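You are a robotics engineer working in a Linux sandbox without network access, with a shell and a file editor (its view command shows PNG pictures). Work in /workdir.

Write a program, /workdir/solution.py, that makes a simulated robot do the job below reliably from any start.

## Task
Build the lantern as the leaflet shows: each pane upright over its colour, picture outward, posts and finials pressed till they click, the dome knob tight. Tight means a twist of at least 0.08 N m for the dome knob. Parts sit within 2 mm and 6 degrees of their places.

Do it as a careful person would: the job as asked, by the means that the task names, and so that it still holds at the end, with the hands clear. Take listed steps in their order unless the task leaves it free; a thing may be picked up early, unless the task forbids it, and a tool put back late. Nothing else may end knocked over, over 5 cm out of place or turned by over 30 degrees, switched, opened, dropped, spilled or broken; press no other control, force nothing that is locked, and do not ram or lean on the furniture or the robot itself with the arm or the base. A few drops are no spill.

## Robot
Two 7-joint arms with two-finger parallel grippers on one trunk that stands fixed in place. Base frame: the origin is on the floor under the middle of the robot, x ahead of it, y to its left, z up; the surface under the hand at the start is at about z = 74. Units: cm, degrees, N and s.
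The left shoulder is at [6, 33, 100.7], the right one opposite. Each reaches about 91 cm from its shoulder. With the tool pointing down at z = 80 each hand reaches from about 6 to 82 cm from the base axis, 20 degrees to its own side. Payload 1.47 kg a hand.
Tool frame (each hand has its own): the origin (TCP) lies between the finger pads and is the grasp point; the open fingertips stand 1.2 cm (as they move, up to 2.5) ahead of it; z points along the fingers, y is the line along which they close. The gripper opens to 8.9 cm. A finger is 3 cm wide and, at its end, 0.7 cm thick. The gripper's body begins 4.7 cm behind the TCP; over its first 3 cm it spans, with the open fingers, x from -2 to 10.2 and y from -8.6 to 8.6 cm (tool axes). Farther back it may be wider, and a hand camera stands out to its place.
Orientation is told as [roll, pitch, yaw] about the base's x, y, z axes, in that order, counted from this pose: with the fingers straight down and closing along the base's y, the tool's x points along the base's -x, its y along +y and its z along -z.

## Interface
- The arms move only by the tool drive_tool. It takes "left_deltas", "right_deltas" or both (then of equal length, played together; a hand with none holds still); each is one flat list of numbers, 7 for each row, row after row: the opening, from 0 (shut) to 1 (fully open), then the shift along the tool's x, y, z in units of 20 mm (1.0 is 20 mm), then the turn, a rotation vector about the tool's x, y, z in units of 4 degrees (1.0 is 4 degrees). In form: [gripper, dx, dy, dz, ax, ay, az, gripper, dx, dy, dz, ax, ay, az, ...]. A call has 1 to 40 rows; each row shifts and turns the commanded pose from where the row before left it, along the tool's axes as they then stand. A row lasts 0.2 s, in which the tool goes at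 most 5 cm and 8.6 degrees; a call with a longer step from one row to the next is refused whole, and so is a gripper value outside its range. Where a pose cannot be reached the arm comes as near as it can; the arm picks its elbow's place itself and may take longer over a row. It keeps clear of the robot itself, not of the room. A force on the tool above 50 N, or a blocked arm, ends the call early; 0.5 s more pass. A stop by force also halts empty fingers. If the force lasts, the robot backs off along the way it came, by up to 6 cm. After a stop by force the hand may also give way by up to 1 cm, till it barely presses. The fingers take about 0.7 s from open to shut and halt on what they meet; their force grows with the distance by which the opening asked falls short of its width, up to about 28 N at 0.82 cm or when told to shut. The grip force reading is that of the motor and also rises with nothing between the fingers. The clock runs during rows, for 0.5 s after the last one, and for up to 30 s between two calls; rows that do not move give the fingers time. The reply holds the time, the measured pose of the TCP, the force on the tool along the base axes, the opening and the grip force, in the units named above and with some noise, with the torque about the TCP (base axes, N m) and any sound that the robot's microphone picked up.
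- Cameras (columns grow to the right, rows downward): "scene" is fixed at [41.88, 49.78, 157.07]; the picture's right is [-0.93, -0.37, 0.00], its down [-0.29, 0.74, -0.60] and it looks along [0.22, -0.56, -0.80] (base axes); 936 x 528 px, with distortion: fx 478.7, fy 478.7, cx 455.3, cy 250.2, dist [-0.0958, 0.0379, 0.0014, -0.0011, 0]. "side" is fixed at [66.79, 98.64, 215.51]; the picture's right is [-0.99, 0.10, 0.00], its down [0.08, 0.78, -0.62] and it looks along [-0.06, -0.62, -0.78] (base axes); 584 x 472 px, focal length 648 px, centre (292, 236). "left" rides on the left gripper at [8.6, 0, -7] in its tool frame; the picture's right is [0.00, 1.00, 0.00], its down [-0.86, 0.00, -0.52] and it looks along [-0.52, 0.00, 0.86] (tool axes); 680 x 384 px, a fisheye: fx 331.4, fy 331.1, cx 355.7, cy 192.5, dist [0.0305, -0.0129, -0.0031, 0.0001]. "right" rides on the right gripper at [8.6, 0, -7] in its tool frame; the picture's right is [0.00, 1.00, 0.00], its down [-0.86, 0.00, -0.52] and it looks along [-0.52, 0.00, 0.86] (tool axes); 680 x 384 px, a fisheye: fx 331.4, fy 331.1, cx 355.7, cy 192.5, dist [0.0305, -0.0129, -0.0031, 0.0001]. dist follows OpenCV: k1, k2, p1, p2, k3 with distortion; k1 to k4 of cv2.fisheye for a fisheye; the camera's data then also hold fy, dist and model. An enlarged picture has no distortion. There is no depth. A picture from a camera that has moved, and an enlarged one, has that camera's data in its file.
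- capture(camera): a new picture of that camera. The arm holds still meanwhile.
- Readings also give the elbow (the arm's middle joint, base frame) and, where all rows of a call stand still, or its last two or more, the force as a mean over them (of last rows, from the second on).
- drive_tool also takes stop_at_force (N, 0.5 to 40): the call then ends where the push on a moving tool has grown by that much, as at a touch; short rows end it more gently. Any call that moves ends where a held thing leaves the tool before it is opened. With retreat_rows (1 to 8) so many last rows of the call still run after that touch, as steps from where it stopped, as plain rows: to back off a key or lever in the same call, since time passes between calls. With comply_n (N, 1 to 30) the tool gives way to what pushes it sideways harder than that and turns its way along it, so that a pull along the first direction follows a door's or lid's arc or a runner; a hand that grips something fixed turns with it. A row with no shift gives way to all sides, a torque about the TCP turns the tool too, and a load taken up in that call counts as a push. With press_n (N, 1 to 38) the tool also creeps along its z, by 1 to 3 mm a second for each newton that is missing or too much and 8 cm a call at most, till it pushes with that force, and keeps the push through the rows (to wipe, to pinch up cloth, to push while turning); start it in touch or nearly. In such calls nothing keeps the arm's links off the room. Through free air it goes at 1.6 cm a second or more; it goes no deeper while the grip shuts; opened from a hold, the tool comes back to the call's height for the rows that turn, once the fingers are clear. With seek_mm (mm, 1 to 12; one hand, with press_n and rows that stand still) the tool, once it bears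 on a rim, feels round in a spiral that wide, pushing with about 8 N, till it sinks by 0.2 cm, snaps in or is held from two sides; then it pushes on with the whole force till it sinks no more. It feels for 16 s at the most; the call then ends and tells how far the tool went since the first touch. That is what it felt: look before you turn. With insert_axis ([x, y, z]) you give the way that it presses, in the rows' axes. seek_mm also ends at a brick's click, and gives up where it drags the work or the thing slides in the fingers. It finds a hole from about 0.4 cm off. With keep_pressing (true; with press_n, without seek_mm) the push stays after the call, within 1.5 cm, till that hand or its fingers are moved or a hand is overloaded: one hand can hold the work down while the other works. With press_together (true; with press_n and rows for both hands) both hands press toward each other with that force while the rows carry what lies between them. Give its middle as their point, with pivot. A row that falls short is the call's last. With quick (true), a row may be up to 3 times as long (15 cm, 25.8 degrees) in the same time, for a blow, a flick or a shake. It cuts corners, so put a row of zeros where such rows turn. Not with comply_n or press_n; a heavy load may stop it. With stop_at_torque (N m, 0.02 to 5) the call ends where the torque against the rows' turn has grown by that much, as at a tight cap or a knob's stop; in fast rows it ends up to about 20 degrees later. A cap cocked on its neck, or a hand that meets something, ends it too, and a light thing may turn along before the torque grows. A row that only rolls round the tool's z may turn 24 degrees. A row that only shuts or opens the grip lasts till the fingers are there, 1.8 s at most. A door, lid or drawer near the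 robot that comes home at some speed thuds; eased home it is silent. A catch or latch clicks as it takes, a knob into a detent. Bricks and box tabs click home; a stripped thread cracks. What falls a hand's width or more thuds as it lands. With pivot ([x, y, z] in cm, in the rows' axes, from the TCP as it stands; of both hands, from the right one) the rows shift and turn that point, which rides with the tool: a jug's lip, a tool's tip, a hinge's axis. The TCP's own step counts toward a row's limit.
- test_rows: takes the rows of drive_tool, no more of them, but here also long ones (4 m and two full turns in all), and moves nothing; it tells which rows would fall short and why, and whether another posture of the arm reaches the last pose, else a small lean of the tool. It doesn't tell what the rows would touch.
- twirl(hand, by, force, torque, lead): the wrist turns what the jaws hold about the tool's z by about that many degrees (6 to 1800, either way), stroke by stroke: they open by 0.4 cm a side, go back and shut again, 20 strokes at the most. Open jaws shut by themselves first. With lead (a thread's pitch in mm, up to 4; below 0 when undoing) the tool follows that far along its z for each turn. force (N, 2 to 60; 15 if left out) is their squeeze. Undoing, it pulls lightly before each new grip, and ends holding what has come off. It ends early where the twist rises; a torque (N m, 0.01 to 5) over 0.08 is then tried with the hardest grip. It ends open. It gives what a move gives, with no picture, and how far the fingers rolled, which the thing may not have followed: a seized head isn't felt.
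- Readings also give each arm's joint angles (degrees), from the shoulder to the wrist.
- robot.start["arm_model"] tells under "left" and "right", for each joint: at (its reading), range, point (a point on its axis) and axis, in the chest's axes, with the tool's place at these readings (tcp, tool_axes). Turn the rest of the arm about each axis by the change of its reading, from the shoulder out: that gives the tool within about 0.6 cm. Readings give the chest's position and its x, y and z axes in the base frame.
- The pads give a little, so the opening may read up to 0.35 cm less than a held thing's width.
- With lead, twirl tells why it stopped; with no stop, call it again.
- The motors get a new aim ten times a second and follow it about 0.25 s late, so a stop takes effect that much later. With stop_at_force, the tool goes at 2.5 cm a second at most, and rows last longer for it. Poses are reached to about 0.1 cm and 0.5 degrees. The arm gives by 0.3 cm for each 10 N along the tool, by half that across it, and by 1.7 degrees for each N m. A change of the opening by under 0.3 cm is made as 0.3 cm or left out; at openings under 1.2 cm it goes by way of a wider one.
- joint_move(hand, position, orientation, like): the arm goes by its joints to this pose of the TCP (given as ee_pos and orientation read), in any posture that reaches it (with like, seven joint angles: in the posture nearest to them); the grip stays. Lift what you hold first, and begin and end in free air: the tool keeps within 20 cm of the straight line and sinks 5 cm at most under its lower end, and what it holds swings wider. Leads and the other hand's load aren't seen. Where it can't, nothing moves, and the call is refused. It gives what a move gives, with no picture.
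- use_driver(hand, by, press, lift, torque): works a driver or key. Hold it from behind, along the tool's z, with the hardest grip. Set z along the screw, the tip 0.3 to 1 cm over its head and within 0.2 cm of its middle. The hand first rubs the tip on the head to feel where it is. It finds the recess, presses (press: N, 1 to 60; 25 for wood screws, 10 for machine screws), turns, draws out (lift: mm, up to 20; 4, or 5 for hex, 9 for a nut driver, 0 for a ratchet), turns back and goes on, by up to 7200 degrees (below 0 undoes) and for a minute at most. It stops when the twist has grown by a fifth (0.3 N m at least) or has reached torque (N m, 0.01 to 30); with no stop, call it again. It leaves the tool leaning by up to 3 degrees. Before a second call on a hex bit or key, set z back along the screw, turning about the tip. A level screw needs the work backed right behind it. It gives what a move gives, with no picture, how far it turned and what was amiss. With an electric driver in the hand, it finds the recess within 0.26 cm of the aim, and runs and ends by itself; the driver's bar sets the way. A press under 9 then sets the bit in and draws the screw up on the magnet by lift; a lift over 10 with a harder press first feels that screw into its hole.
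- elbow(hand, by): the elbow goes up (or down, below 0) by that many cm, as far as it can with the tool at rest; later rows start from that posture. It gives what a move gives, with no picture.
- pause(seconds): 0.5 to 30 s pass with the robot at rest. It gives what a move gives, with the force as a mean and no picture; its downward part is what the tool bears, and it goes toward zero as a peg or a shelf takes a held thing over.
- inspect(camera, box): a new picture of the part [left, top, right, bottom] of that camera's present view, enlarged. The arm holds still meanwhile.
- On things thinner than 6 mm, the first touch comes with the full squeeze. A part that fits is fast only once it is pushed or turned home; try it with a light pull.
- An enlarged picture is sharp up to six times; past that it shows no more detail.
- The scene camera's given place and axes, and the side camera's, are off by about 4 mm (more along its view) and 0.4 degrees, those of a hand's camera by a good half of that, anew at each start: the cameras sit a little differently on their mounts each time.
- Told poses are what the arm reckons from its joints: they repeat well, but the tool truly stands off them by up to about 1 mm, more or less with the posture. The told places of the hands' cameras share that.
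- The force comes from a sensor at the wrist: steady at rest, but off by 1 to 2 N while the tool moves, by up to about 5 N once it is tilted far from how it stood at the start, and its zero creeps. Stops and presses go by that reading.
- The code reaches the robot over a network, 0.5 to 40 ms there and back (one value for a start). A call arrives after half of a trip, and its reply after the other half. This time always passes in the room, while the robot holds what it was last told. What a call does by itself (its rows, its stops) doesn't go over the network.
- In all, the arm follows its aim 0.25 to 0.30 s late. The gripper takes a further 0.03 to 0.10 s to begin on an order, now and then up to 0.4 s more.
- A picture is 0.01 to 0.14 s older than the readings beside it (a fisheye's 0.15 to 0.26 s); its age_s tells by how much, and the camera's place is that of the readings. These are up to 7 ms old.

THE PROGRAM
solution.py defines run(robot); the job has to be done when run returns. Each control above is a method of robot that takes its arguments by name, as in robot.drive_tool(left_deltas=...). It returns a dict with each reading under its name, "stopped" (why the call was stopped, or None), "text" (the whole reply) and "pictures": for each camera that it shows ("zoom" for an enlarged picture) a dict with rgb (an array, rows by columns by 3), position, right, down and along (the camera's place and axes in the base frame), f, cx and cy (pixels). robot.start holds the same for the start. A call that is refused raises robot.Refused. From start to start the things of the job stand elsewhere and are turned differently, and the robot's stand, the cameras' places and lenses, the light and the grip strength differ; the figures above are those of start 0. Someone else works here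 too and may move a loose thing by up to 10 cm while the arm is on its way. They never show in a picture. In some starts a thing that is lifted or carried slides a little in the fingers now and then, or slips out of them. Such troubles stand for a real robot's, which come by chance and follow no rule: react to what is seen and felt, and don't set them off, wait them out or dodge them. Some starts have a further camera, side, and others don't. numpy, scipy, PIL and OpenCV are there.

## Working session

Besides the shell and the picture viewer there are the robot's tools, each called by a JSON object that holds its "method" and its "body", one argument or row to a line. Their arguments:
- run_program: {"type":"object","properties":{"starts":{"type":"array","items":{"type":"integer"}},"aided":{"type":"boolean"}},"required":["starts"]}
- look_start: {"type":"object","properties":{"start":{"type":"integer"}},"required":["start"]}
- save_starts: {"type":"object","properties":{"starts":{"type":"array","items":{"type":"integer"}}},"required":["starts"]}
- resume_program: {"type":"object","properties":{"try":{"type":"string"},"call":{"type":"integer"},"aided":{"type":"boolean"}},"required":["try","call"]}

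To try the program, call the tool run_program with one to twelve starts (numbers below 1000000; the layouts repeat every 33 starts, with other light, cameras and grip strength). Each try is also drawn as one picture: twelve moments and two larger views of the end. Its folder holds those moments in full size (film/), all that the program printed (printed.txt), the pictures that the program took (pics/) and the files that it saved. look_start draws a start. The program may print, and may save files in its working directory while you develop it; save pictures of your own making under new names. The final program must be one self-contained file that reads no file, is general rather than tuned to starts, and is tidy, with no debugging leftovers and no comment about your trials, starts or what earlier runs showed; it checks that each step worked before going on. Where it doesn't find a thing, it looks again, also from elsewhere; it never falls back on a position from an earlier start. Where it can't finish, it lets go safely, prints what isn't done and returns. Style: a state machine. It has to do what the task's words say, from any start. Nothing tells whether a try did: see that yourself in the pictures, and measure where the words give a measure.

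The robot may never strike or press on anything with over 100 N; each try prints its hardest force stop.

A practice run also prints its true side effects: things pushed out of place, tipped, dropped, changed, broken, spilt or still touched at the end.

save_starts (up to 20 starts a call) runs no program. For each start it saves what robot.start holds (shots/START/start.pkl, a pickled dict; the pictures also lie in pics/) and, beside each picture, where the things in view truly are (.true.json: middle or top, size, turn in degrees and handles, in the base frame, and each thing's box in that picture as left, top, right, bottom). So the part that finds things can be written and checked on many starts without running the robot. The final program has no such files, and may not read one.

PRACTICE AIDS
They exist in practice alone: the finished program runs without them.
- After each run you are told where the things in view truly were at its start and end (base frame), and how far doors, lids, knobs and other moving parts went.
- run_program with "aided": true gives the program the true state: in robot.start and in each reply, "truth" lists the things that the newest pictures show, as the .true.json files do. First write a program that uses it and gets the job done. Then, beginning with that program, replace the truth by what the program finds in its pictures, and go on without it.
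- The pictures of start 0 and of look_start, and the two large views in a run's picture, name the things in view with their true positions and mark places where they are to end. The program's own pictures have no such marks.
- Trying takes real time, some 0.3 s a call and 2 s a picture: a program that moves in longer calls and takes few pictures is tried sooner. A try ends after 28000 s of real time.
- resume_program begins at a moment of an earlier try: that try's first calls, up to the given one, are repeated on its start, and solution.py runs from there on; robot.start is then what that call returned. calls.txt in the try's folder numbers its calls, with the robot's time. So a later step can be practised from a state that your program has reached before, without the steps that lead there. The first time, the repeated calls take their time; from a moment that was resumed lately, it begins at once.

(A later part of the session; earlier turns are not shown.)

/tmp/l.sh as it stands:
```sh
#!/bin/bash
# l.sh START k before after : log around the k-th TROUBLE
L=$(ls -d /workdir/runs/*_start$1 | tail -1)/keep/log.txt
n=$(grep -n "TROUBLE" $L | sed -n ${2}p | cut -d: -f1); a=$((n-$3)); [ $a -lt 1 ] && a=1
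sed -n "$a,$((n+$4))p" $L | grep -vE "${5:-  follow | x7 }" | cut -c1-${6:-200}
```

```bash
cd /workdir; for s in 614 617; do echo == $s; grep -n TROUBLE runs/034_start$s/keep/log.txt | cut -c1-150; /tmp/l.sh $s 1 16 22 "  follow | x7 |guess" 170; done
```

```text
== 614
176: 210  377.1 !! TROUBLE the fingers did not close well on the finial
 194  350.9 CHOOSE [473s]
 196  355.5    fly right True 3s [51.1 -0.2 89.3] lean 0 cam 120 [ 30.  21.   7. 102.  -3.  57. -82.] slack 14.9
 197  355.5    view 32 right f=873
 199  360.4    fly right True 3s [56.4 -1.6 89.3] lean 0 cam 30 [37. 28. -6. 92.  3. 60.  0.] slack 11.4
 200  360.4    view 33 right f=856
 200  360.4    found finial [53.09 -3.52 75.81] tilt 88 heading 13 0.2s
 201  360.4    plan standing_up finial True 1s
 201  360.4 PICK [482s] finial right SET_DOWN [40.5  3.2 75.1] cost 1.4 lean 90 w 1.8
 203  363.8    view 34 right f=625
 203  363.8    fit finial x1 support 0.94 [0.08 0.01 0.  ] [-0.1  0.8 -0.4]
 203  363.8    fit finial x1 support 0.94 [0.08 0.01 0.01] [ 0.   1.3 -0.4]
 208  373.2    grip 0.00 -> 0.00 [ 0.2  0.1 -0. ]
 209  374.8    grip 2.50 -> 2.48 [ 0.2  0.1 -0. ]
 210  377.1 !! TROUBLE the fingers did not close well on the finial
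 210  377.1 RECOVER [496s]
 214  385.3    fly right True 4s [ 33.5 -28.7 113.7] lean 28 cam -121 [ 14. -52. -14. 136.  12.  80. 123.] slack 28.7
 216  387.7    fly left True 2s [ 33.5  40.6 113.7] lean 28 cam 121 [-17. -40. -14. 127.  19.  90.  94.] slack 25.0
 216  387.7 SURVEY [503s]
 219  399.5    fly right True 10s [ 33.4 -21.6 109.2] lean 8 cam 180 [ 106.  -68.  -37.  129.  -45.  108. -106.] slack 27.7
 220  399.5    view 35 right f=331
 222  406.8    fly right True 6s [ 49.2 -21.6 106.2] lean 36 cam -0 [ 70. -41. -41. 139. -57.  52.  57.] slack 32.4
 223  406.8    view 36 right f=331
 225  410.2    fly right True 3s [ 49.2   0.4 106.2] lean 36 cam -0 [ 86.  -6. -39. 117. -41.  49.  69.] slack 21.6
 226  410.2    view 37 right f=331
 228  416.9    fly right True 4s [ 33.5 -28.7 113.7] lean 28 cam -121 [ 49. -64. -29. 135. -13.  80. 149.] slack 28.7
 231  428.5    fly left True 9s [ 33.4   2.4 109.2] lean 8 cam 180 [  72.  -18.  -17.  115.  -12.   78. -122.] slack 19.9
 232  428.5    view 38 left f=331
 234  431.7    fly left True 3s [ 29.4  18.4 101.2] lean 8 cam 180 [  64.  -51.  -20.  148.  -22.   76. -125.] slack 35.3
== 617
674: 902 1428.1 !! TROUBLE the fingers did not close well on the finial
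 885 1397.4 CHOOSE [2023s]
 887 1401.6    fly right True 5s [ 48.6 -10.7  89.1] lean 0 cam 120 [-36.  18.  67. 121. -20.  54. -78.] slack 22.3
 888 1401.6    view 117 right f=858
 890 1410.1    fly right True 8s [ 50.5 -17.8  89.1] lean 0 cam -90 [-30.   8.  50. 123.  -9.  52. 115.] slack 23.3
 891 1410.1    view 118 right f=841
 891 1410.1    found finial [ 50.45 -14.    75.64] tilt 89 heading -100 0.1s
 892 1410.1    plan standing_up finial True 1s
 892 1410.1 PICK [2040s] finial right SET_DOWN [ 52.5 -24.3  75. ] cost 1.4 lean 90 w 1.8
 894 1413.7    view 119 right f=606
 894 1413.7    fit finial x1 support 0.94 [ 0.06 -0.04  0.  ] [-0.1  0.  -0.2]
 894 1413.7    fit finial x1 support 0.95 [ 0.06 -0.05  0.01] [-0.2 -0.  -0.2]
 900 1424.0    grip 0.00 -> 0.00 [0.2 0.1 0.1]
 901 1425.8    grip 2.50 -> 2.48 [0.2 0.  0.1]
 902 1428.1 !! TROUBLE the fingers did not close well on the finial
 902 1428.1 RECOVER [2059s]
 908 1437.0    fly right True 4s [ 43.6 -43.6 113.7] lean 28 cam -121 [-43. -19.   8. 112.  30.  89.  84.] slack 19.3
 910 1439.4    fly left True 2s [ 43.6  25.6 113.7] lean 28 cam 121 [-69. -46.  39. 120.  54. 100.  89.] slack 24.0
 910 1439.4 SURVEY [2068s]
 912 1444.0    fly right True 5s [ 31.5 -27.5 110.3] lean 8 cam 180 [-49. -64.  29. 133.  31.  99. 153.] slack 28.6
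 913 1444.0    view 120 right f=331
 915 1451.2    fly right True 9s [ 47.3 -27.5 107.3] lean 36 cam -0 [ -4. -39.  12. 147.   6.  35.   4.] slack 34.3
 916 1451.2    view 121 right f=331
 918 1454.7    fly right True 4s [ 47.3  -5.5 107.3] lean 36 cam -0 [-14. -26.  49. 129.  -1.  39.  37.] slack 25.7
 919 1454.7    view 122 right f=331
 921 1461.1    fly right True 5s [ 43.6 -43.6 113.7] lean 28 cam -121 [-31. -19.  -2. 112.  27.  88.  87.] slack 19.3
 924 1473.0    fly left True 12s [ 31.5  -3.5 110.3] lean 8 cam 180 [  -5.  -19.   53.  107.    9.   79. -133.] slack 16.4
 925 1473.0    view 123 left f=331
 927 1476.3    fly left True 3s [ 27.5  12.5 102.3] lean 8 cam 180 [   8.  -49.   29.  144.   18.   75. -154.] slack 32.8
```

```bash
cd /workdir; for s in 616 618 622; do echo == $s; grep -n TROUBLE runs/034_start$s/keep/log.txt | cut -c1-150;  done; grep -h TROUBLE runs/034_start6*/keep/log.txt | cut -c13- | sort | uniq -c | sort -rn
```

```text
== 616
233: 279  425.7 !! TROUBLE the right hand finds no way aside
== 618
190: 230  411.4 !! TROUBLE the post slipped out of the fingers
306: 263  471.9 !! TROUBLE the post is not to be seen
594: 525  941.4 !! TROUBLE the pane slipped out of the fingers
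931: 897 1564.1 !! TROUBLE the finial slipped out of the fingers
1014: 963 1716.1 !! TROUBLE the finial is not where it was
1158:1113 2000.6 !! TROUBLE the finial is not where it was
1234:1172 2157.2 !! TROUBLE the finial is not where it was
1310:1233 2316.4 !! TROUBLE the finial is not where it was
== 622
276: 382  608.1 !! TROUBLE the post slipped out of the fingers
359: 424  698.7 !! TROUBLE the post is not to be seen or not to be gripped
906:1129 1807.3 !! TROUBLE the finial slipped out of the fingers
1089:1343 2201.7 !! TROUBLE the dome knob is not where it was
      7 !! TROUBLE the tea light is not where it was
      4 !! TROUBLE the finial is not where it was
      2 !! TROUBLE the tea light is not to be seen or not to be gripped
      2 !! TROUBLE the roof slipped out of the fingers
      2 !! TROUBLE the post slipped out of the fingers
      2 !! TROUBLE the finial slipped out of the fingers
      2 !! TROUBLE the fingers did not close well on the finial
      2 !! TROUBLE the dome knob is not where it was
      1 !! TROUBLE the roof is not where it was
      1 !! TROUBLE the right hand finds no way aside
      1 !! TROUBLE the post is not to be seen or not to be gripped
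      1 !! TROUBLE the post is not to be seen
      1 !! TROUBLE the pane slipped out of the fingers
```

```bash
cd /workdir; for s in 614 617; do echo == $s; /tmp/l.sh $s 1 0 70 "  follow | x7 |guess|fly|view|fit" 420 | grep -vE "^ *[0-9]+ +[0-9.]+ +(grip|RECOVER)" | head -12; done; grep -E "finial" runs/034_start614/keep/log.txt | grep -E "found|PICK" | cut -c1-140; cat /tmp/o2.py
```

```text
== 614
 210  377.1 !! TROUBLE the fingers did not close well on the finial
 216  387.7 SURVEY [503s]
 241  442.2    survey missing [] 6s
 241  442.2      mat [51.5, 6.0, 74.5] t0 h-0 | base [54.0, 6.0, 75.7] t0 h-0 | roof [52.0, -20.3, 76.0] t0 h0 | post [64.0, -23.3, 81.3] t0 h2 | post [64.0, -12.9, 81.3] t0 h-0 | post [64.1, -7.7, 81.3] t0 h-3 | post [64.0, -18.1, 81.3] t0 h-1 | leafle [81.7, 4.0, 87.8] t0 h0 | post r [64.2, -15.6, 75.5] t1 h-0 | pane r [59.1, 27.5, 75.3] t1 h-0 | pane r [43.1, 27.5, 75.3] t1 h-0 | pane [42.9, 22.3, 80.5] t3 h-180 |
 241  442.2 CHOOSE [561s]
== 617
 902 1428.1 !! TROUBLE the fingers did not close well on the finial
 910 1439.4 SURVEY [2068s]
 934 1486.8    survey missing [] 3s
 934 1486.8      mat [61.6, -9.0, 74.3] t0 h0 | base [63.9, -9.0, 75.9] t1 h-0 | leafle [95.0, -11.1, 87.6] t0 h-10 | post r [74.1, -30.5, 75.5] t1 h-179 | pane r [53.0, 12.5, 75.2] t1 h0 | pane r [69.2, 12.5, 75.1] t1 h0 | dome k [58.0, -22.5, 76.0] t0 h-0 | finial [64.6, -24.1, 75.8] t89 h168 | finial [50.5, -21.1, 75.9] t88 h-94
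 934 1486.8 CHOOSE [2129s]
 943 1510.0    found finial [ 50.54 -21.05  75.6 ] tilt 89 heading -94 0.1s
 944 1510.0    plan standing_up finial True 1s
 944 1510.0 PICK [2152s] finial right SET_DOWN [ 52.5 -24.3  75. ] cost 0.9 lean 90 w 1.8
 951 1528.3 SET_DOWN [2169s]
 957 1541.3    feel 3.70 left 0.03 z 78.16 force [-0.1 -0.2  0.1] aside [-0.04 -0.05] calls 4
 964 1549.5    feel 1.20 left 0.42 z 77.38 force [-0.5 -0.3  2.2] aside [ 0.01 -0.04] calls 7
 105  199.5    found finial [ 35.02 -31.54  75.05] tilt 117 heading -129 0.2s
 106  199.5 PICK [277s] finial right SET_DOWN [39.6  6.1 76.7] cost 5.9 lean 150 w 1.8
 138  253.9    found finial [40.67  5.99 75.88] tilt 115 heading -11 0.3s
 139  253.9 PICK [353s] finial right SET_DOWN [47.4 -9.2 75.8] cost 2.1 lean 75 w 1.8
 200  360.4    found finial [53.09 -3.52 75.81] tilt 88 heading 13 0.2s
 201  360.4 PICK [482s] finial right SET_DOWN [40.5  3.2 75.1] cost 1.4 lean 90 w 1.8
 247  458.0    found finial [46.1  -5.61 75.67] tilt 93 heading 13 0.1s
 248  458.0 PICK [578s] finial left SET_DOWN [40.2  2.6 75.8] cost 4.1 lean 90 w 2.927176692397559
 748 1215.0    found finial [ 31.96 -11.16  74.94] tilt 88 heading -129 0.2s
 759 1234.9 PICK [1713s] finial left SET_DOWN [ 56.1 -18.8  75.1] cost 0.9 lean 90 w 1.8
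 802 1318.8    found finial [ 56.12 -18.77  75.81] tilt 0 heading -89 0.2s
 803 1318.8 PICK [1824s] finial right JOIN [58.6 10.6 87.5] cost 1.2 lean 10 w 1.75
 874 1426.3    found finial [40.39  3.53 75.7 ] tilt 95 heading 74 0.1s
 875 1426.3 PICK [2027s] finial left SET_DOWN [ 48.3 -13.7  75.1] cost 3.2 lean 90 w 1.8
 916 1503.5    found finial [ 48.24 -13.61  75.81] tilt 0 heading -89 0.1s
 917 1503.5 PICK [2144s] finial right JOIN [58.7  1.2 87.3] cost 0.0 lean 0 w 1.75
 975 1591.8    found finial [ 39.55 -17.92  75.79] tilt 89 heading -106 0.1s
 976 1591.8 PICK [2297s] finial right SET_DOWN [54.4 -9.3 75.1] cost 0.9 lean 90 w 1.8
1003 1642.2    found finial [54.15 -9.25 75.81] tilt 0 heading 58 0.2s
1004 1642.2 PICK [2370s] finial right JOIN [49.6 10.9 87.4] cost 0.0 lean 0 w 1.75
1063 1728.3    found finial [46.5  -8.84 75.8 ] tilt 89 heading 169 0.1s
1064 1728.3 PICK [2524s] finial right SET_DOWN [54.4 -9.3 75.1] cost 0.9 lean 90 w 1.8
1093 1779.7    found finial [54.28 -9.31 75.81] tilt 0 heading 45 0.2s
1094 1779.7 PICK [2589s] finial right JOIN [49.9  1.5 87.5] cost 0.0 lean 0 w 1.75
import sys; sys.path.insert(0,'/workdir/dev')
from off import *
ims=[]
for a in sys.argv[1:]:
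    if '/' in a: T=Trace(a); continue
    i=int(a); B=T.bench(i); v=T.view(i); th=[B.host]+([p for p in B.posts if p.seat is not None] if B.host is B.base else [])+([B.part] if B.part and B.part.pose is not None else [])
    im=overlay(v,th,B,520); cv2.putText(im,f'{i} {T.views[i]["snap"]["state"]}',(5,20),0,0.7,(0,255,255),2); ims.append(im)
cv2.imwrite('view/a.png',montage(ims,3))
```

```bash
cd /workdir; sed -n '925,1400p' runs/034_start618/keep/log.txt | grep -vE "  follow | x7 |fly|  view|fit " | sed -E 's/mat \[.*post r[^|]*\|//' | cut -c1-330 | head -120
```

```text
 894 1560.0    grip 0.00 -> 1.73 [-0.1  0.1  0.1]
 895 1561.6 JOIN [2183s]
 897 1564.1    HEARD thud
 897 1564.1    stopped drive_tool stopped in row 9 (right hand): the held thing left the tool; the commanded pose is now the measured one
 897 1564.1 !! TROUBLE the finial slipped out of the fingers
 897 1564.1 RECOVER [2188s]
 905 1575.6 SURVEY [2199s]
 929 1623.1      guess mat n1 0.85 [56.5 -4.  74.4] t0
 929 1623.1      guess finial n13 0.83 [51.3  1.6 75.9] t91
 929 1623.1    survey missing [] 3s
 929 1623.1       pane r [48.1, 17.5, 75.3] t2 h-0 | pane r [64.1, 17.6, 75.2] t1 h-0 | dome k [43.5, -6.9, 76.1] t0 h-0 | finial [51.3, 1.6, 75.9] t91 h-49 | finial [44.9, -26.2, 76.1] t97 h40 | finial [41.6, -30.5, 75.8] t89 h-37
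 929 1623.1 CHOOSE [2257s]
 935 1638.3      guess finial n1 0.91 [51.4  1.5 75.6] t92
 935 1638.3    found finial [51.4   1.52 75.62] tilt 92 heading -49 0.1s
 935 1638.3    plan offering finial False 12s
 935 1638.3    plan moving finial False 8s
 936 1638.3    plan pushing finial True 14s
 936 1638.3 PUSH [2307s] finial left PUSH [ 46.1 -15.2  75.7] cost 2.0 lean 109 w 0.0
 942 1673.9    feel 2.00 left 1.31 z 77.63 force [-1.1  0.8  3. ] aside [0.   0.01] calls 4
 943 1675.2    stopped drive_tool stopped in row 4 (left hand): the force on the tool changed by as much as was asked; the commanded pose now lies on the row's line, as far along as th
 943 1675.2    pressed [-0.05 -0.37 -0.03] of [ -4.69 -17.49   0.  ] [0.3 0.6 0.9]
 945 1677.8    grip 0.00 -> 0.00 [-0.2 -0.3 -0.2]
 946 1680.2 CHOOSE [2333s]
 954 1699.6    SWING left [-15. -48.  -0. 133.  24.  87. 107.] [ 33.6  30.3 113.6]
 963 1716.1      guess finial n1 0.05 [ 47.1 -15.8  75.9] t95
 963 1716.1      guess finial n3 0.00 [63.8 -8.8 88.5] t1
 963 1716.1      guess finial n4 0.38 [ 45.1 -17.7  86. ] t43
 963 1716.1      guess finial n4 0.52 [43.  -7.6 77.5] t4
 963 1716.1 !! TROUBLE the finial is not where it was
 963 1716.1 RECOVER [2365s]
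 970 1731.8 SURVEY [2378s]
 994 1778.9      guess mat n1 0.83 [56.5 -4.  74.4] t0
 994 1778.9      guess finial n13 0.81 [51.6  0.9 76. ] t107
 994 1778.9    survey missing [] 3s
 994 1778.9       pane r [48.1, 17.6, 75.3] t2 h-0 | pane r [64.1, 17.6, 75.3] t1 h-0 | dome k [43.5, -6.9, 76.1] t0 h0 | finial [51.6, 0.9, 76.0] t107 h-43 | finial [44.9, -26.2, 76.1] t97 h41 | finial [41.6, -30.5, 75.8] t89 h-37
 994 1778.9 CHOOSE [2433s]
1001 1800.1      guess finial n1 0.89 [51.6  0.9 75.7] t113
1001 1800.1    found finial [51.62  0.88 75.71] tilt 113 heading -40 0.2s
1001 1800.1    plan offering finial False 5s
1001 1800.1    plan moving finial False 5s
1002 1800.1    plan pushing finial True 9s
1002 1800.1 PUSH [2469s] finial left PUSH [ 46.3 -15.9  76.1] cost 2.0 lean 131 w 0.0
1009 1830.9    feel 2.00 left 1.31 z 77.62 force [-0.7  0.4  2.5] aside [-0.03  0.  ] calls 4
1010 1834.5    stopped drive_tool stopped in row 16 (left hand): the force on the tool changed by as much as was asked; the commanded pose now lies on the row's line, as far along as t
1010 1834.5    pressed [-1.17 -4.94  0.71] of [ -4.69 -17.49   0.  ] [-2.  -0.3  2.8]
1013 1838.3    grip 0.00 -> 0.00 [-0.1 -0.2  0. ]
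1014 1840.7 CHOOSE [2508s]
1023 1864.3      guess finial n1 0.91 [ 41.6 -30.5  75.7] t87
1023 1864.3    found finial [ 41.63 -30.52  75.7 ] tilt 87 heading -35 0.1s
1024 1864.3    plan standing_up finial True 1s
1024 1864.3 PICK [2530s] finial right SET_DOWN [ 57.4 -19.3  75. ] cost 0.9 lean 90 w 1.8
1029 1878.1    grip 0.00 -> 1.73 [-0.   0.1 -0.1]
1030 1879.7 SET_DOWN [2544s]
1036 1891.5    feel 3.70 left 0.00 z 78.18 force [-0.2  0.1  0.2] aside [ 0.   -0.02] calls 4
1044 1900.9    feel 1.29 left 0.46 z 77.35 force [-0.3 -0.4  2.3] aside [0.04 0.01] calls 8
1046 1903.7    grip 3.20 -> 3.23 [ 0.2 -0.   0.1]
1047 1906.1 CHOOSE [2581s]
1053 1916.4      guess finial n1 0.78 [ 57.4 -19.4  75.8] t0
1053 1916.4    found finial [ 57.45 -19.43  75.71] tilt 0 heading 31 0.1s
1054 1916.4    plan joining finial True 1s
1054 1916.4 PICK [2591s] finial right JOIN [63.8 -8.8 87.4] cost 0.0 lean 0 w 1.75
1061 1930.8    grip 0.00 -> 1.79 [-0.  -0.4  0.1]
1062 1932.4 JOIN [2605s]
1079 1954.8    feel 0.65 left -0.05 z 90.48 force [ 0.   0.1 -0.2] aside [ 0.   -0.02] calls 6
1083 1959.5    feel 0.97 left 0.76 z 90.27 force [-0.6 -0.4  5.1] aside [0.05 0.04] calls 4
1086 1963.5    grip 3.35 -> 3.26 [ 0.   0.3 -0. ]
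1087 1965.8 VERIFY [2674s]
1088 1965.8 CHOOSE [2676s]
1088 1965.8 FASTEN [2676s]
1102 1985.0    HEARD snap
1102 1985.0    feel 2.00 left 1.31 z 92.62 force [-1.1 -1.  11.7] aside [0.1  0.11] calls 10
1107 1991.3 CHOOSE [2722s]
1113 2000.6 !! TROUBLE the finial is not where it was
1113 2000.6 RECOVER [2733s]
1119 2012.7 SURVEY [2743s]
1143 2059.7      guess mat n1 0.85 [56.5 -3.9 74.4] t0
1143 2059.7      guess finial n13 0.84 [51.1 -2.3 76. ] t93
1143 2059.7    survey missing [] 3s
1143 2059.7       pane r [48.1, 17.5, 75.3] t2 h-0 | pane r [64.1, 17.5, 75.3] t1 h-0 | dome k [43.5, -6.9, 76.1] t0 h-0 | finial [51.1, -2.3, 76.0] t93 h36 | finial [44.9, -26.2, 76.1] t97 h40
1143 2059.7 CHOOSE [2798s]
1150 2080.9      guess finial n1 0.89 [51.1 -2.4 75.6] t89
1150 2080.9    found finial [51.12 -2.38 75.61] tilt 89 heading 37 0.1s
1150 2080.9    plan offering finial False 16s
1150 2080.9    plan moving finial False 9s
1151 2080.9    plan pushing finial True 17s
1151 2080.9 PUSH [2857s] finial left PUSH [ 45.7 -20.3  75.6] cost 2.0 lean 102 w 0.0
1158 2124.7    feel 2.00 left 1.44 z 77.61 force [-1.2  0.9  3.4] aside [ 0.08 -0.04] calls 4
1159 2126.8    stopped drive_tool stopped in row 9 (left hand): the force on the tool changed by as much as was asked; the commanded pose now lies on the row's line, as far along as th
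1159 2126.8    pressed [-0.6  -1.94  0.18] of [ -4.69 -17.49   0.  ] [ 0.   0.  -0.4]
1161 2129.4    grip 0.00 -> 0.00 [-0.2  0.1  0.1]
1162 2131.8 CHOOSE [2887s]
1172 2157.2      guess finial n1 0.04 [ 46.4 -20.   75.5] t90
1172 2157.2      guess finial n2 0.00 [54.4  0.7 88.4] t0
1172 2157.2      guess finial n8 0.49 [ 45.4 -27.4  80.1] t7
1172 2157.2      guess finial n8 0.23 [ 41.4 -21.6  82.8] t145
1172 2157.2 !! TROUBLE the finial is not where it was
1172 2157.2 RECOVER [2908s]
1179 2173.1 SURVEY [2920s]
1203 2220.1      guess mat n1 0.85 [56.5 -4.  74.4] t0
1203 2220.1      guess finial n13 0.83 [50.7 -3.5 75.9] t89
1203 2220.1    survey missing [] 3s
1203 2220.1       pane r [48.1, 17.5, 75.3] t3 h-0 | pane r [64.1, 17.5, 75.3] t1 h-0 | dome k [43.5, -6.9, 76.1] t0 h-0 | finial [50.7, -3.5, 75.9] t89 h30 | finial [44.9, -26.2, 76.1] t97 h41
1203 2220.1 CHOOSE [2971s]
1210 2239.6      guess finial n1 0.89 [50.7 -3.5 75.7] t90
1210 2239.6    found finial [50.69 -3.52 75.69] tilt 90 heading 30 0.1s
1210 2239.6    plan offering finial False 14s
1210 2239.6    plan moving finial False 9s
1211 2239.6    plan pushing finial True 16s
1211 2239.6 PUSH [3027s] finial left PUSH [ 46.  -18.5  75.7] cost 2.5 lean 110 w 0.0
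1219 2284.4    feel 2.00 left 1.29 z 77.65 force [-1.3  1.9  6.6] aside [-0.01 -0.01] calls 5
1220 2286.0    stopped drive_tool stopped in row 6 (left hand): the force on the tool changed by as much as was asked; the commanded pose now lies on the row's line, as far along as th
1220 2286.0    pressed [-0.29 -1.    0.03] of [ -3.91 -14.59   0.  ] [ 0.2  0.4 -0.1]
1222 2288.5    grip 0.00 -> 0.00 [0.2 0.2 0.1]
1223 2290.9 CHOOSE [3053s]
1233 2316.4      guess finial n1 0.05 [ 46.8 -18.2  75.7] t88
1233 2316.4      guess finial n2 0.00 [54.5  0.8 88.5] t0
1233 2316.4      guess finial n4 0.40 [ 44.  -10.4  78.2] t122
1233 2316.4      guess finial n4 0.13 [ 44.9 -20.8  87. ] t103
1233 2316.4 !! TROUBLE the finial is not where it was
1233 2316.4 RECOVER [3071s]
```

```bash
cd /workdir; sed -n '925,1400p' runs/034_start618/keep/log.txt | grep -E "^ *(93[0-9]|94[0-9]|100[0-9]|101[0-4]|121[0-9]|122[0-3]) " | cut -c1-220 | grep -E "view|follow|fly"; sed -n '1400,1500p' runs/034_start618/keep/log.txt | grep -vE "  follow | x7 |fly|  view|fit " | sed -E 's/mat \[.*post r[^|]*\|//' | cut -c1-200 | head -24; grep -h pressed runs/03[234]_*/keep/log.txt | cut -c1-120
```

```text
 931 1631.5    follow left 18 rows top 108 [51.3  5.4 89.3] [ -3.  20.  38. 109. -14.  56. 131.]
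 931 1631.5    fly left True 6s [51.3  5.4 89.3] lean 0 cam 90 [ -3.  20.  38. 109. -14.  56. 131.] slack 17.5
 932 1631.5    view 142 left f=865
 934 1638.3    follow left 27 rows top 94 [50.9  2.4 89.8] [-31.  19.  64. 125. -14.  30. -19.]
 934 1638.3    fly left True 7s [50.9  2.4 89.8] lean 20 cam -60 [-31.  19.  64. 125. -14.  30. -19.] slack 24.0
 935 1638.3    view 143 left f=850
 937 1665.8    follow left 27 rows top 96 [48.2  5.  83.3] [ -34.   28.   68.  132.  -67.   32. -111.]
 949 1692.0    follow left 49 rows top 114 [ 38.4  30.6 113.7] [-147.   47.  151.  130.    0.   76.  130.]
 949 1692.0    fly left True 9s [ 38.4  30.6 113.7] lean 28 cam 121 [-147.   47.  151.  130.    0.   76.  130.] slack 26.1
1000 1800.1    follow left 43 rows top 94 [51.6  9.2 87.3] [ 30.  11.  -9. 122.  30.  43.  90.]
1000 1800.1    fly left True 7s [51.6  9.2 87.3] lean 20 cam 90 [ 30.  11.  -9. 122.  30.  43.  90.] slack 23.3
1001 1800.1    view 154 left f=873
1004 1823.0    follow left 48 rows top 95 [48.4  4.3 83.3] [  35.   11.   -1.  135.  -25.   15. -138.]
1210 2239.6    view 188 left f=1066
1213 2275.1    follow left 46 rows top 96 [46.4  0.5 83. ] [ 14.  14.  23. 133. -72.  16. -92.]
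1325 2477.4    feel 0.65 left 0.01 z 90.56 force [0.5 1.  0. ] aside [0.01 0.04] calls 5
1330 2483.3    feel 1.01 left 0.75 z 90.30 force [-0.2  0.8  5.2] aside [0.05 0.02] calls 5
1333 2487.3    grip 3.35 -> 3.26 [0.1 0.  0.1]
1334 2489.7 VERIFY [3261s]
1335 2489.7 CHOOSE [3262s]
1335 2489.7 FASTEN [3262s]
1358 2521.9    feel 2.00 left 1.30 z 92.58 force [-5.5 -1.8 45.7] aside [0.3  0.22] calls 18
1359 2523.1    HEARD snap
1361 2525.4    short right [0.06 0.04 0.39] [-111.  -30.  137.   92.   22.   66.  -98.] [2.1 1.9 4.4] t: 2525.4 left_ee_pos: [38.5, 34.35, 113.95] left_orientation: [-0.1, -29.4, -61.4] left_force: [0
1362 2526.6    short right [0.17 0.08 0.29] [-111.  -30.  137.   92.   22.   66.  -98.] [-0.   0.2  0. ] t: 2526.6 left_ee_pos: [38.5, 34.34, 113.96] left_orientation: [-0.1, -29.4, -61.4] left_force:
1363 2528.2 CHOOSE [3327s]
1370 2541.9    found finial [50.33 -4.33 75.71] tilt 89 heading 16 0.1s
1370 2541.9    plan offering finial False 15s
1373 2569.4    plan moving finial True 27s
1373 2569.4 PICK [3381s] finial left SET_DOWN [ 48.8 -18.3  75.7] cost 7.8 lean 135 w 1.8
1379 2585.2    grip 0.00 -> 1.73 [ 0. -0.  0.]
1380 2587.0 SET_DOWN [3398s]
1386 2596.9    feel 3.70 left -0.02 z 78.70 force [-0.1  0.4 -0. ] aside [ 0.   -0.02] calls 4
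1392 2604.0    feel 1.10 left 0.43 z 78.03 force [-0.4  0.3  1.8] aside [ 0.09 -0.04] calls 6
1394 2606.8    grip 3.20 -> 3.23 [-0.1 -0.2  0. ]
1395 2609.2 CHOOSE [3428s]
1404 2630.2    found finial [ 49.44 -18.95  75.73] tilt 89 heading -44 0.1s
1405 2630.2    plan standing_up finial True 1s
1405 2630.2 PICK [3446s] finial right SET_DOWN [ 51.4 -19.3  75. ] cost 0.9 lean 90 w 1.8
 291  550.1    pressed [-6.09  0.08  0.01] of [-12.11   0.     0.  ] [-4.7 -0.9  5.4]
 713 1230.5    pressed [-5.17  2.9  -1.12] of [-5.3   3.06  0.  ] [ 3.6 -1.9  4.3]
 787 1411.7    pressed [-5.22  2.99 -1.12] of [-5.3   3.06  0.  ] [ 2.7 -1.6  4.2]
 808 1458.3    pressed [ 0.02 -8.97 -0.56] of [ 0.  -9.1  0. ] [-0.2  1.2  3.4]
 574  963.7    pressed [-0.51 -2.1   0.01] of [-0.55 -2.07  0.  ] [0.3 1.3 2.6]
 943 1675.2    pressed [-0.05 -0.37 -0.03] of [ -4.69 -17.49   0.  ] [0.3 0.6 0.9]
1010 1834.5    pressed [-1.17 -4.94  0.71] of [ -4.69 -17.49   0.  ] [-2.  -0.3  2.8]
1159 2126.8    pressed [-0.6  -1.94  0.18] of [ -4.69 -17.49   0.  ] [ 0.   0.  -0.4]
1220 2286.0    pressed [-0.29 -1.    0.03] of [ -3.91 -14.59   0.  ] [ 0.2  0.4 -0.1]
 478  826.8    pressed [-0.02 -9.32  0.  ] of [ 0.  -9.1  0. ] [-1.1  0.6  1.7]
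```

```bash
cd /workdir; /tmp/l.sh 616 1 22 10 " x7 |guess|fit |view|feel" 200; echo; /tmp/l.sh 618 2 85 75 "  follow | x7 |fit |view|fly" 200 | sed -E 's/mat \[.*roof[^|]*\|//' | head -60
```

```text
 257  413.3    test: right hand would fall short: row 1, 2, 3, 4, 5, 6, 14, 15, 16, 17, 18, 19, 20, 21, 22, 23, 24, 31, 32, 33, 34, 35, 36 (row 1: joint 1, 7 at its end (1 is at the shoulder); short b
 258  413.3    test: right hand would fall short: row 1, 2, 3, 4, 5, 6, 14, 15, 16, 17, 18, 19, 20, 21, 22, 23, 24, 25, 26, 27, 28, 29, 30, 31, 32, 33, 34, 35, 36 (row 1: joint 1, 7 at its end (1 is a
 259  413.3    test: right hand would fall short: row 1, 2, 3, 4, 5, 6, 14, 15, 16, 17, 18, 19, 20, 21, 22, 23, 24, 25, 26, 27, 28, 29, 30, 31, 32, 33, 34 (row 1: joint 1, 7 at its end (1 is at the sh
 260  413.3    test: right hand would fall short: row 1, 2, 3, 4, 5, 6, 14, 15, 16, 17, 18, 19, 20, 21, 22, 23, 24, 25, 26, 27, 28, 29, 30, 31, 32, 33, 34 (row 1: joint 1, 7 at its end (1 is at the sh
 261  413.3    test: right hand would fall short: row 1, 2, 3, 4, 5, 6, 14, 15, 16, 17, 18, 19, 20, 21, 22, 23, 24, 25, 26, 27, 28, 29, 30, 31, 32, 33, 34 (row 1: joint 1, 7 at its end (1 is at the sh
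 262  413.3    test: right hand would fall short: row 1, 2, 3, 4, 5, 13, 14, 15, 16, 17, 18, 19, 20, 21, 22, 23, 24, 25, 26, 27, 28 (row 1: joint 1, 7 at its end (1 is at the shoulder); short by 8.4 c
 263  413.3    test: right hand would fall short: row 1, 2, 3, 4, 5, 13, 14, 15, 16, 17, 18, 19, 23, 24, 25, 26, 27, 28 (row 1: joint 1, 7 at its end (1 is at the shoulder); short by 8.4 cm and 0.0 de
 264  413.3    test: right hand would fall short: row 1, 2, 3, 4, 5, 13, 14, 15, 16, 17, 18, 19, 20, 21, 22, 23, 24, 25, 26, 27, 28 (row 1: joint 1, 7 at its end (1 is at the shoulder); short by 8.4 c
 265  413.3    test: right hand would fall short: row 1, 2, 3, 4, 5, 13, 14, 15, 16, 17, 18, 19, 20, 21, 22, 23, 24, 25, 26, 27, 28, 29, 30, 31, 32, 33, 34 (row 1: joint 1, 7 at its end (1 is at the s
 266  413.3    test: right hand would fall short: row 1, 2, 3, 4, 5, 13, 14, 15, 16, 17, 18, 19, 20, 24, 25, 26, 27, 28, 29, 30, 31, 32, 33, 34 (row 1: joint 1, 7 at its end (1 is at the shoulder); sh
 267  413.3    test: right hand would fall short: row 1, 2, 3, 4, 5, 13, 14, 15, 16, 17, 18, 19, 20, 21, 22, 23, 24, 25, 26, 27, 28, 29, 30, 31, 32, 33, 34 (row 1: joint 1, 7 at its end (1 is at the s
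 268  413.3    test: right hand would fall short: row 7, 8, 9, 10, 11, 12, 13, 14, 15, 16, 17, 18, 19, 20, 21 (row 7: joint 1, 5 at its end (1 is at the shoulder); short by 1.6 cm and 6.0 degrees; ano
 269  413.3    test: right hand would fall short: row 3, 4, 6, 7, 8, 9, 10, 11, 12, 13, 14, 15, 16, 17, 18, 19, 20, 21, 22, 23, 24, 25, 26, 27, 29, 30 (row 3: joint 1 at its end (1 is at the shoulder)
 270  413.3    test: right hand would fall short: row 1, 2, 3, 4, 5, 6, 7, 8, 9, 10, 11, 12, 13, 14, 15, 16, 17, 18, 19, 20, 21, 22, 23, 24, 25, 26, 27 (row 1: joint 1, 7 at its end (1 is at the shoul
 270  413.3    fly right False 1s [ 33.  -29.5 113.1] lean 24 cam -118 [ 146.   40.  -64.  152. -130.   35. -162.] slack 28.2
 274  424.1    short right [-0.12 -0.13  1.25] [ 176.   55. -106.  144. -176.   -2. -127.] [-0.  -0.1 -0.3] t: 424.1 left_ee_pos: [32.96, 31.54, 113.14] left_orientation: [-0.2, -24.7, -62.6] left_for
 275  424.9    short right [-0.06 -0.05  4.53] [ 175.   55. -106.  143. -176.   -4. -127.] [ 0.  -0.2 -0. ] t: 424.9 left_ee_pos: [32.96, 31.54, 113.14] left_orientation: [-0.1, -24.7, -62.6] left_for
 276  425.7    short right [-0.12 -0.17  4.36] [ 175.   54. -107.  143. -176.   -4. -128.] [-0.  -0.1 -0.3] t: 425.7 left_ee_pos: [32.96, 31.54, 113.14] left_orientation: [-0.1, -24.7, -62.6] left_for
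 277  425.7    test: right hand would fall short: row 3, 4, 5, 6, 7, 8, 9, 10, 11 (row 3: joint 1, 5 at its end (1 is at the shoulder); short by 1.5 cm and 7.0 degrees; another posture of the arm reac
 278  425.7    test: right hand would fall short: row 1, 2, 4, 5, 6, 7, 8, 9, 10, 11, 12 (row 1: joint 1, 5 at its end (1 is at the shoulder); short by 3.3 cm and 0.0 degrees; another posture of the a
 279  425.7    test: right hand would fall short: row 1, 2, 3, 4, 6, 7, 8, 9, 10, 11, 12, 13 (row 1: joint 1, 5 at its end (1 is at the shoulder); short by 3.3 cm and 0.0 degrees; another posture of t
 279  425.7    fly right False 1s [ 33.  -29.5 113.1] lean 24 cam -118 [ 175.   54. -107.  143. -176.   -4. -128.] slack 28.2
 279  425.7 !! TROUBLE the right hand finds no way aside
 279  425.7 RECOVER [592s]
 288  434.8    test: right hand would fall short: row 3, 4, 5, 6, 7, 8, 9, 10, 11, 12 (row 3: joint 1, 5 at its end (1 is at the shoulder); short by 1.7 cm and 6.0 degrees; another posture of the arm 
 289  434.8    test: right hand would fall short: row 1, 2, 4, 5, 6, 7, 8, 9, 10, 11, 12, 13 (row 1: joint 1, 5 at its end (1 is at the shoulder); short by 3.3 cm and 0.0 degrees; another posture of t
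 290  434.8    test: right hand would fall short: row 1, 2, 3, 4, 6, 7, 8, 9, 10, 11, 12, 13, 14 (row 1: joint 1, 5 at its end (1 is at the shoulder); short by 3.3 cm and 0.0 degrees; another posture 
 290  434.8    fly right False 1s [ 32.6 -33.2 113.4] lean 26 cam -115 [ 175.   54. -107.  143. -176.   -4. -128.] slack 27.2
 291  435.6    short right [-0.08 -0.08  4.38] [ 176.   54. -108.  142. -176.   -5. -129.] [-0.2 -0.2 -0.4] t: 435.6 left_ee_pos: [32.91, 31.46, 113.51] left_orientation: [-0.1, -24.7, -62.6] left_for
 292  436.4    short right [-0.06 -0.26  3.83] [ 175.   54. -110.  140. -176.   -7. -130.] [-0.2 -0.1 -0.2] t: 436.4 left_ee_pos: [32.91, 31.47, 113.51] left_orientation: [-0.1, -24.7, -62.6] left_for
 293  437.2    short right [-0.09 -0.07  4.27] [ 176.   53. -111.  139. -176.   -8. -131.] [-0.2 -0.1 -0.2] t: 437.2 left_ee_pos: [32.91, 31.46, 113.51] left_orientation: [-0.1, -24.7, -62.6] left_for
 294  438.0    short right [-0.13 -0.17  4.19] [ 175.   53. -112.  138. -176.   -9. -132.] [-0.2 -0.1 -0.2] t: 438.0 left_ee_pos: [32.91, 31.47, 113.51] left_orientation: [-0.1, -24.7, -62.6] left_for
 295  438.8    short right [-0.11 -0.13  3.35] [ 176.   51. -114.  136. -176.  -11. -135.] [-0.2 -0.1 -0.1] t: 438.8 left_ee_pos: [32.91, 31.46, 113.51] left_orientation: [-0.1, -24.7, -62.6] left_for

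 263  471.9      guess post n3 0.50 [ 68.9 -29.5  81.3] t8
 263  471.9      guess post n3 0.25 [ 72.1 -33.8  81.3] t1
 263  471.9      guess post n3 0.42 [ 68.5 -28.1  81.3] t3
 263  471.9      guess post n3 0.27 [54.8 -8.3 82. ] t20
 263  471.9      guess post n8 0.36 [42.  -4.3 79.5] t38
 263  471.9      guess post n8 0.35 [42.3 -4.6 79.4] t34
 263  471.9      guess post n8 0.53 [ 68.8 -26.   80.9] t34
 263  471.9      guess post n8 0.31 [ 58.1 -10.3  79.2] t54
 263  471.9      guess post n8 0.36 [42.  -4.3 79.5] t38
 263  471.9      guess post n8 0.29 [61.7 -2.2 89.8] t46
 263  471.9      guess post n8 0.33 [ 58.4 -10.4  79.4] t49
 263  471.9      guess post n8 0.25 [42.6 -5.7 77.8] t119
 263  471.9      guess post n8 0.38 [44.2 -8.2 80.4] t22
 263  471.9      guess post n8 0.28 [ 59.4 -10.8  80.9] t28
 263  471.9      guess post n8 0.24 [59.3 -8.4 80.7] t154
 263  471.9      guess post n8 0.19 [45.1 -4.6 87.2] t167
 263  471.9      guess post n8 0.52 [57.5 -9.6 76.3] t90
 263  471.9      guess post n8 0.37 [41.1 -6.  79.8] t33
 263  471.9      guess post n8 0.17 [54.3 -9.6 84.3] t45
 263  471.9      guess post n8 0.24 [ 58.7 -15.6  84.2] t105
 263  471.9      guess post n8 0.17 [58.5 -9.  84.4] t46
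 263  471.9      guess post n8 0.16 [56.7 -7.5 85.6] t59
 263  471.9      guess post n8 0.32 [59.4 -6.6 79.9] t45
 263  471.9      guess post n8 0.35 [59.4 -7.  79.5] t51
 263  471.9      guess post n3 0.55 [ 68.8 -29.4  81.3] t8
 263  471.9      guess post n3 0.23 [ 70.2 -32.2  81.3] t1
 263  471.9      guess post n3 0.29 [ 72.2 -34.   80.5] t0
 263  471.9      guess post n3 0.27 [54.8 -8.3 82. ] t20
 263  471.9      guess post n8 0.36 [42.  -4.3 79.5] t38
 263  471.9      guess post n8 0.35 [42.3 -4.6 79.4] t34
 263  471.9      guess post n8 0.54 [ 68.4 -29.2  81.3] t14
 263  471.9      guess post n8 0.33 [ 57.7 -10.5  79.6] t55
 263  471.9      guess post n8 0.36 [42.  -4.3 79.5] t38
 263  471.9      guess post n8 0.29 [61.7 -2.2 89.8] t46
 263  471.9      guess post n8 0.33 [ 58.4 -10.4  79.4] t49
 263  471.9      guess post n8 0.25 [42.6 -5.7 77.8] t119
 263  471.9      guess post n8 0.38 [44.2 -8.2 80.4] t22
 263  471.9      guess post n8 0.28 [ 59.4 -10.8  80.9] t28
 263  471.9      guess post n8 0.24 [59.3 -8.4 80.7] t154
 263  471.9      guess post n8 0.19 [45.1 -4.6 87.2] t167
 263  471.9      guess post n8 0.52 [57.5 -9.6 76.3] t90
 263  471.9      guess post n8 0.37 [41.1 -6.  79.8] t33
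 263  471.9      guess post n8 0.50 [57.6 -9.5 76.6] t87
 263  471.9      guess post n8 0.53 [57.6 -9.6 76.4] t89
 263  471.9      guess post n8 0.47 [57.6 -9.4 76.7] t85
 263  471.9      guess post n8 0.17 [ 55.3 -10.3  87.8] t122
 263  471.9      guess post n8 0.26 [61.2 -6.1 79.8] t42
 263  471.9      guess post n8 0.35 [59.4 -7.  79.5] t51
 263  471.9      guess dome knob n13 0.83 [43.4 -6.9 76.1] t2
 263  471.9      guess finial n13 0.87 [43.5 -2.  75.9] t4
 263  471.9    survey missing ['post'] 40s
 263  471.9       post [68.9, -33.3, 81.2] t0 h3 | post [68.8, -26.0, 80.9] t34 h-147 | leafle [90.8, 
 263  471.9 !! TROUBLE the post is not to be seen
 263  471.9 RECOVER [665s]
 270  513.8 SURVEY [695s]
 294  560.9      guess mat n1 0.83 [56.5 -4.  74.4] t0
 294  560.9      guess post n3 0.54 [ 69.  -29.6  81.3] t7
 294  560.9      guess post n3 0.25 [ 71.4 -33.5  81.3] t1
 294  560.9      guess post n3 0.35 [ 67.8 -28.5  81.2] t3
 294  560.9      guess post n3 0.18 [54.2  0.8 81.1] t12
```

```bash
cd /workdir; /tmp/l.sh 622 2 45 85 "  follow | x7 |fit |view|fly" 330 | sed -E 's/mat \[.*roof[^|]*\|//' | head -40
```

```text
 415  668.0      guess post n3 0.30 [ 64.9 -20.3  81.3] t4
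 415  668.0      guess post n3 0.24 [ 64.6 -23.5  81.3] t2
 415  668.0      guess post n3 0.24 [ 64.4 -25.9  81.3] t2
 415  668.0      guess post n1 0.18 [54.9 -8.4 82.9] t7
 415  668.0      guess post n8 0.39 [43.6 -1.1 79.9] t26
 415  668.0      guess post n8 0.77 [ 65.4 -24.5  75.6] t90
 415  668.0      guess finial n13 0.88 [45.6 -1.8 75.9] t3
 415  668.0      guess finial n13 0.77 [ 43.4 -34.   75.9] t3
 415  668.0    survey missing [] 10s
 415  668.0       post [65.4, -24.5, 75.6] t90 h84 | leafle [91.7, -11.5, 87.7] t0 h0 | post r [69.2, -25.6, 75.5] t0 h-179 | pane r [48.1, 17.5, 75.3] t1 h-0 | pane r [64.2, 17.6, 75.2] t1 h-0 | pane [47.9, 12.3, 80.5] t3 h-180 | p
 415  668.0 CHOOSE [937s]
 424  698.7      guess post n1 0.81 [ 65.3 -24.5  75.6] t90
 424  698.7    found post [ 65.25 -24.49  75.61] tilt 90 heading 84 0.2s
 424  698.7    plan offering post False 2s
 424  698.7    plan moving post False 3s
 424  698.7 !! TROUBLE the post is not to be seen or not to be gripped
 424  698.7 RECOVER [966s]
 433  722.8    SWING right [-15. -48.   0. 133.  24.  87. 107.] [ 33.6 -30.2 113.6]
 437  728.2 SURVEY [986s]
 461  775.2      guess mat n1 0.82 [56.6 -4.  74.4] t0
 461  775.2    survey missing [] 4s
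 461  775.2       post [65.3, -24.5, 75.6] t90 h85 | leafle [91.7, -11.5, 87.7] t0 h0 | post r [69.2, -25.6, 75.5] t0 h-179 | pane r [48.2, 17.6, 75.3] t1 h-0 | pane r [64.2, 17.6, 75.2] t1 h-0 | pane [47.9, 12.3, 80.4] t3 h-180 | p
 461  775.2 CHOOSE [1035s]
 470  800.1      guess post n1 0.80 [ 65.3 -24.5  75.6] t90
 470  800.1    found post [ 65.27 -24.5   75.61] tilt 90 heading 84 0.2s
 470  800.1    plan offering post False 2s
 470  800.1    plan moving post False 3s
 471  800.1    plan pushing post True 4s
 471  800.1 PUSH [1063s] post right PUSH [ 64.8 -38.5  75.6] cost 1.6 lean 91 w 0.0
 477  821.0    feel 2.00 left 1.33 z 77.51 force [-0.8  0.3  2. ] aside [ 0.04 -0.02] calls 4
 478  826.8    pressed [-0.02 -9.32  0.  ] of [ 0.  -9.1  0. ] [-1.1  0.6  1.7]
 481  830.5    grip 0.00 -> 0.00 [-0.  -0.1 -0.1]
 482  832.9 CHOOSE [1105s]
```

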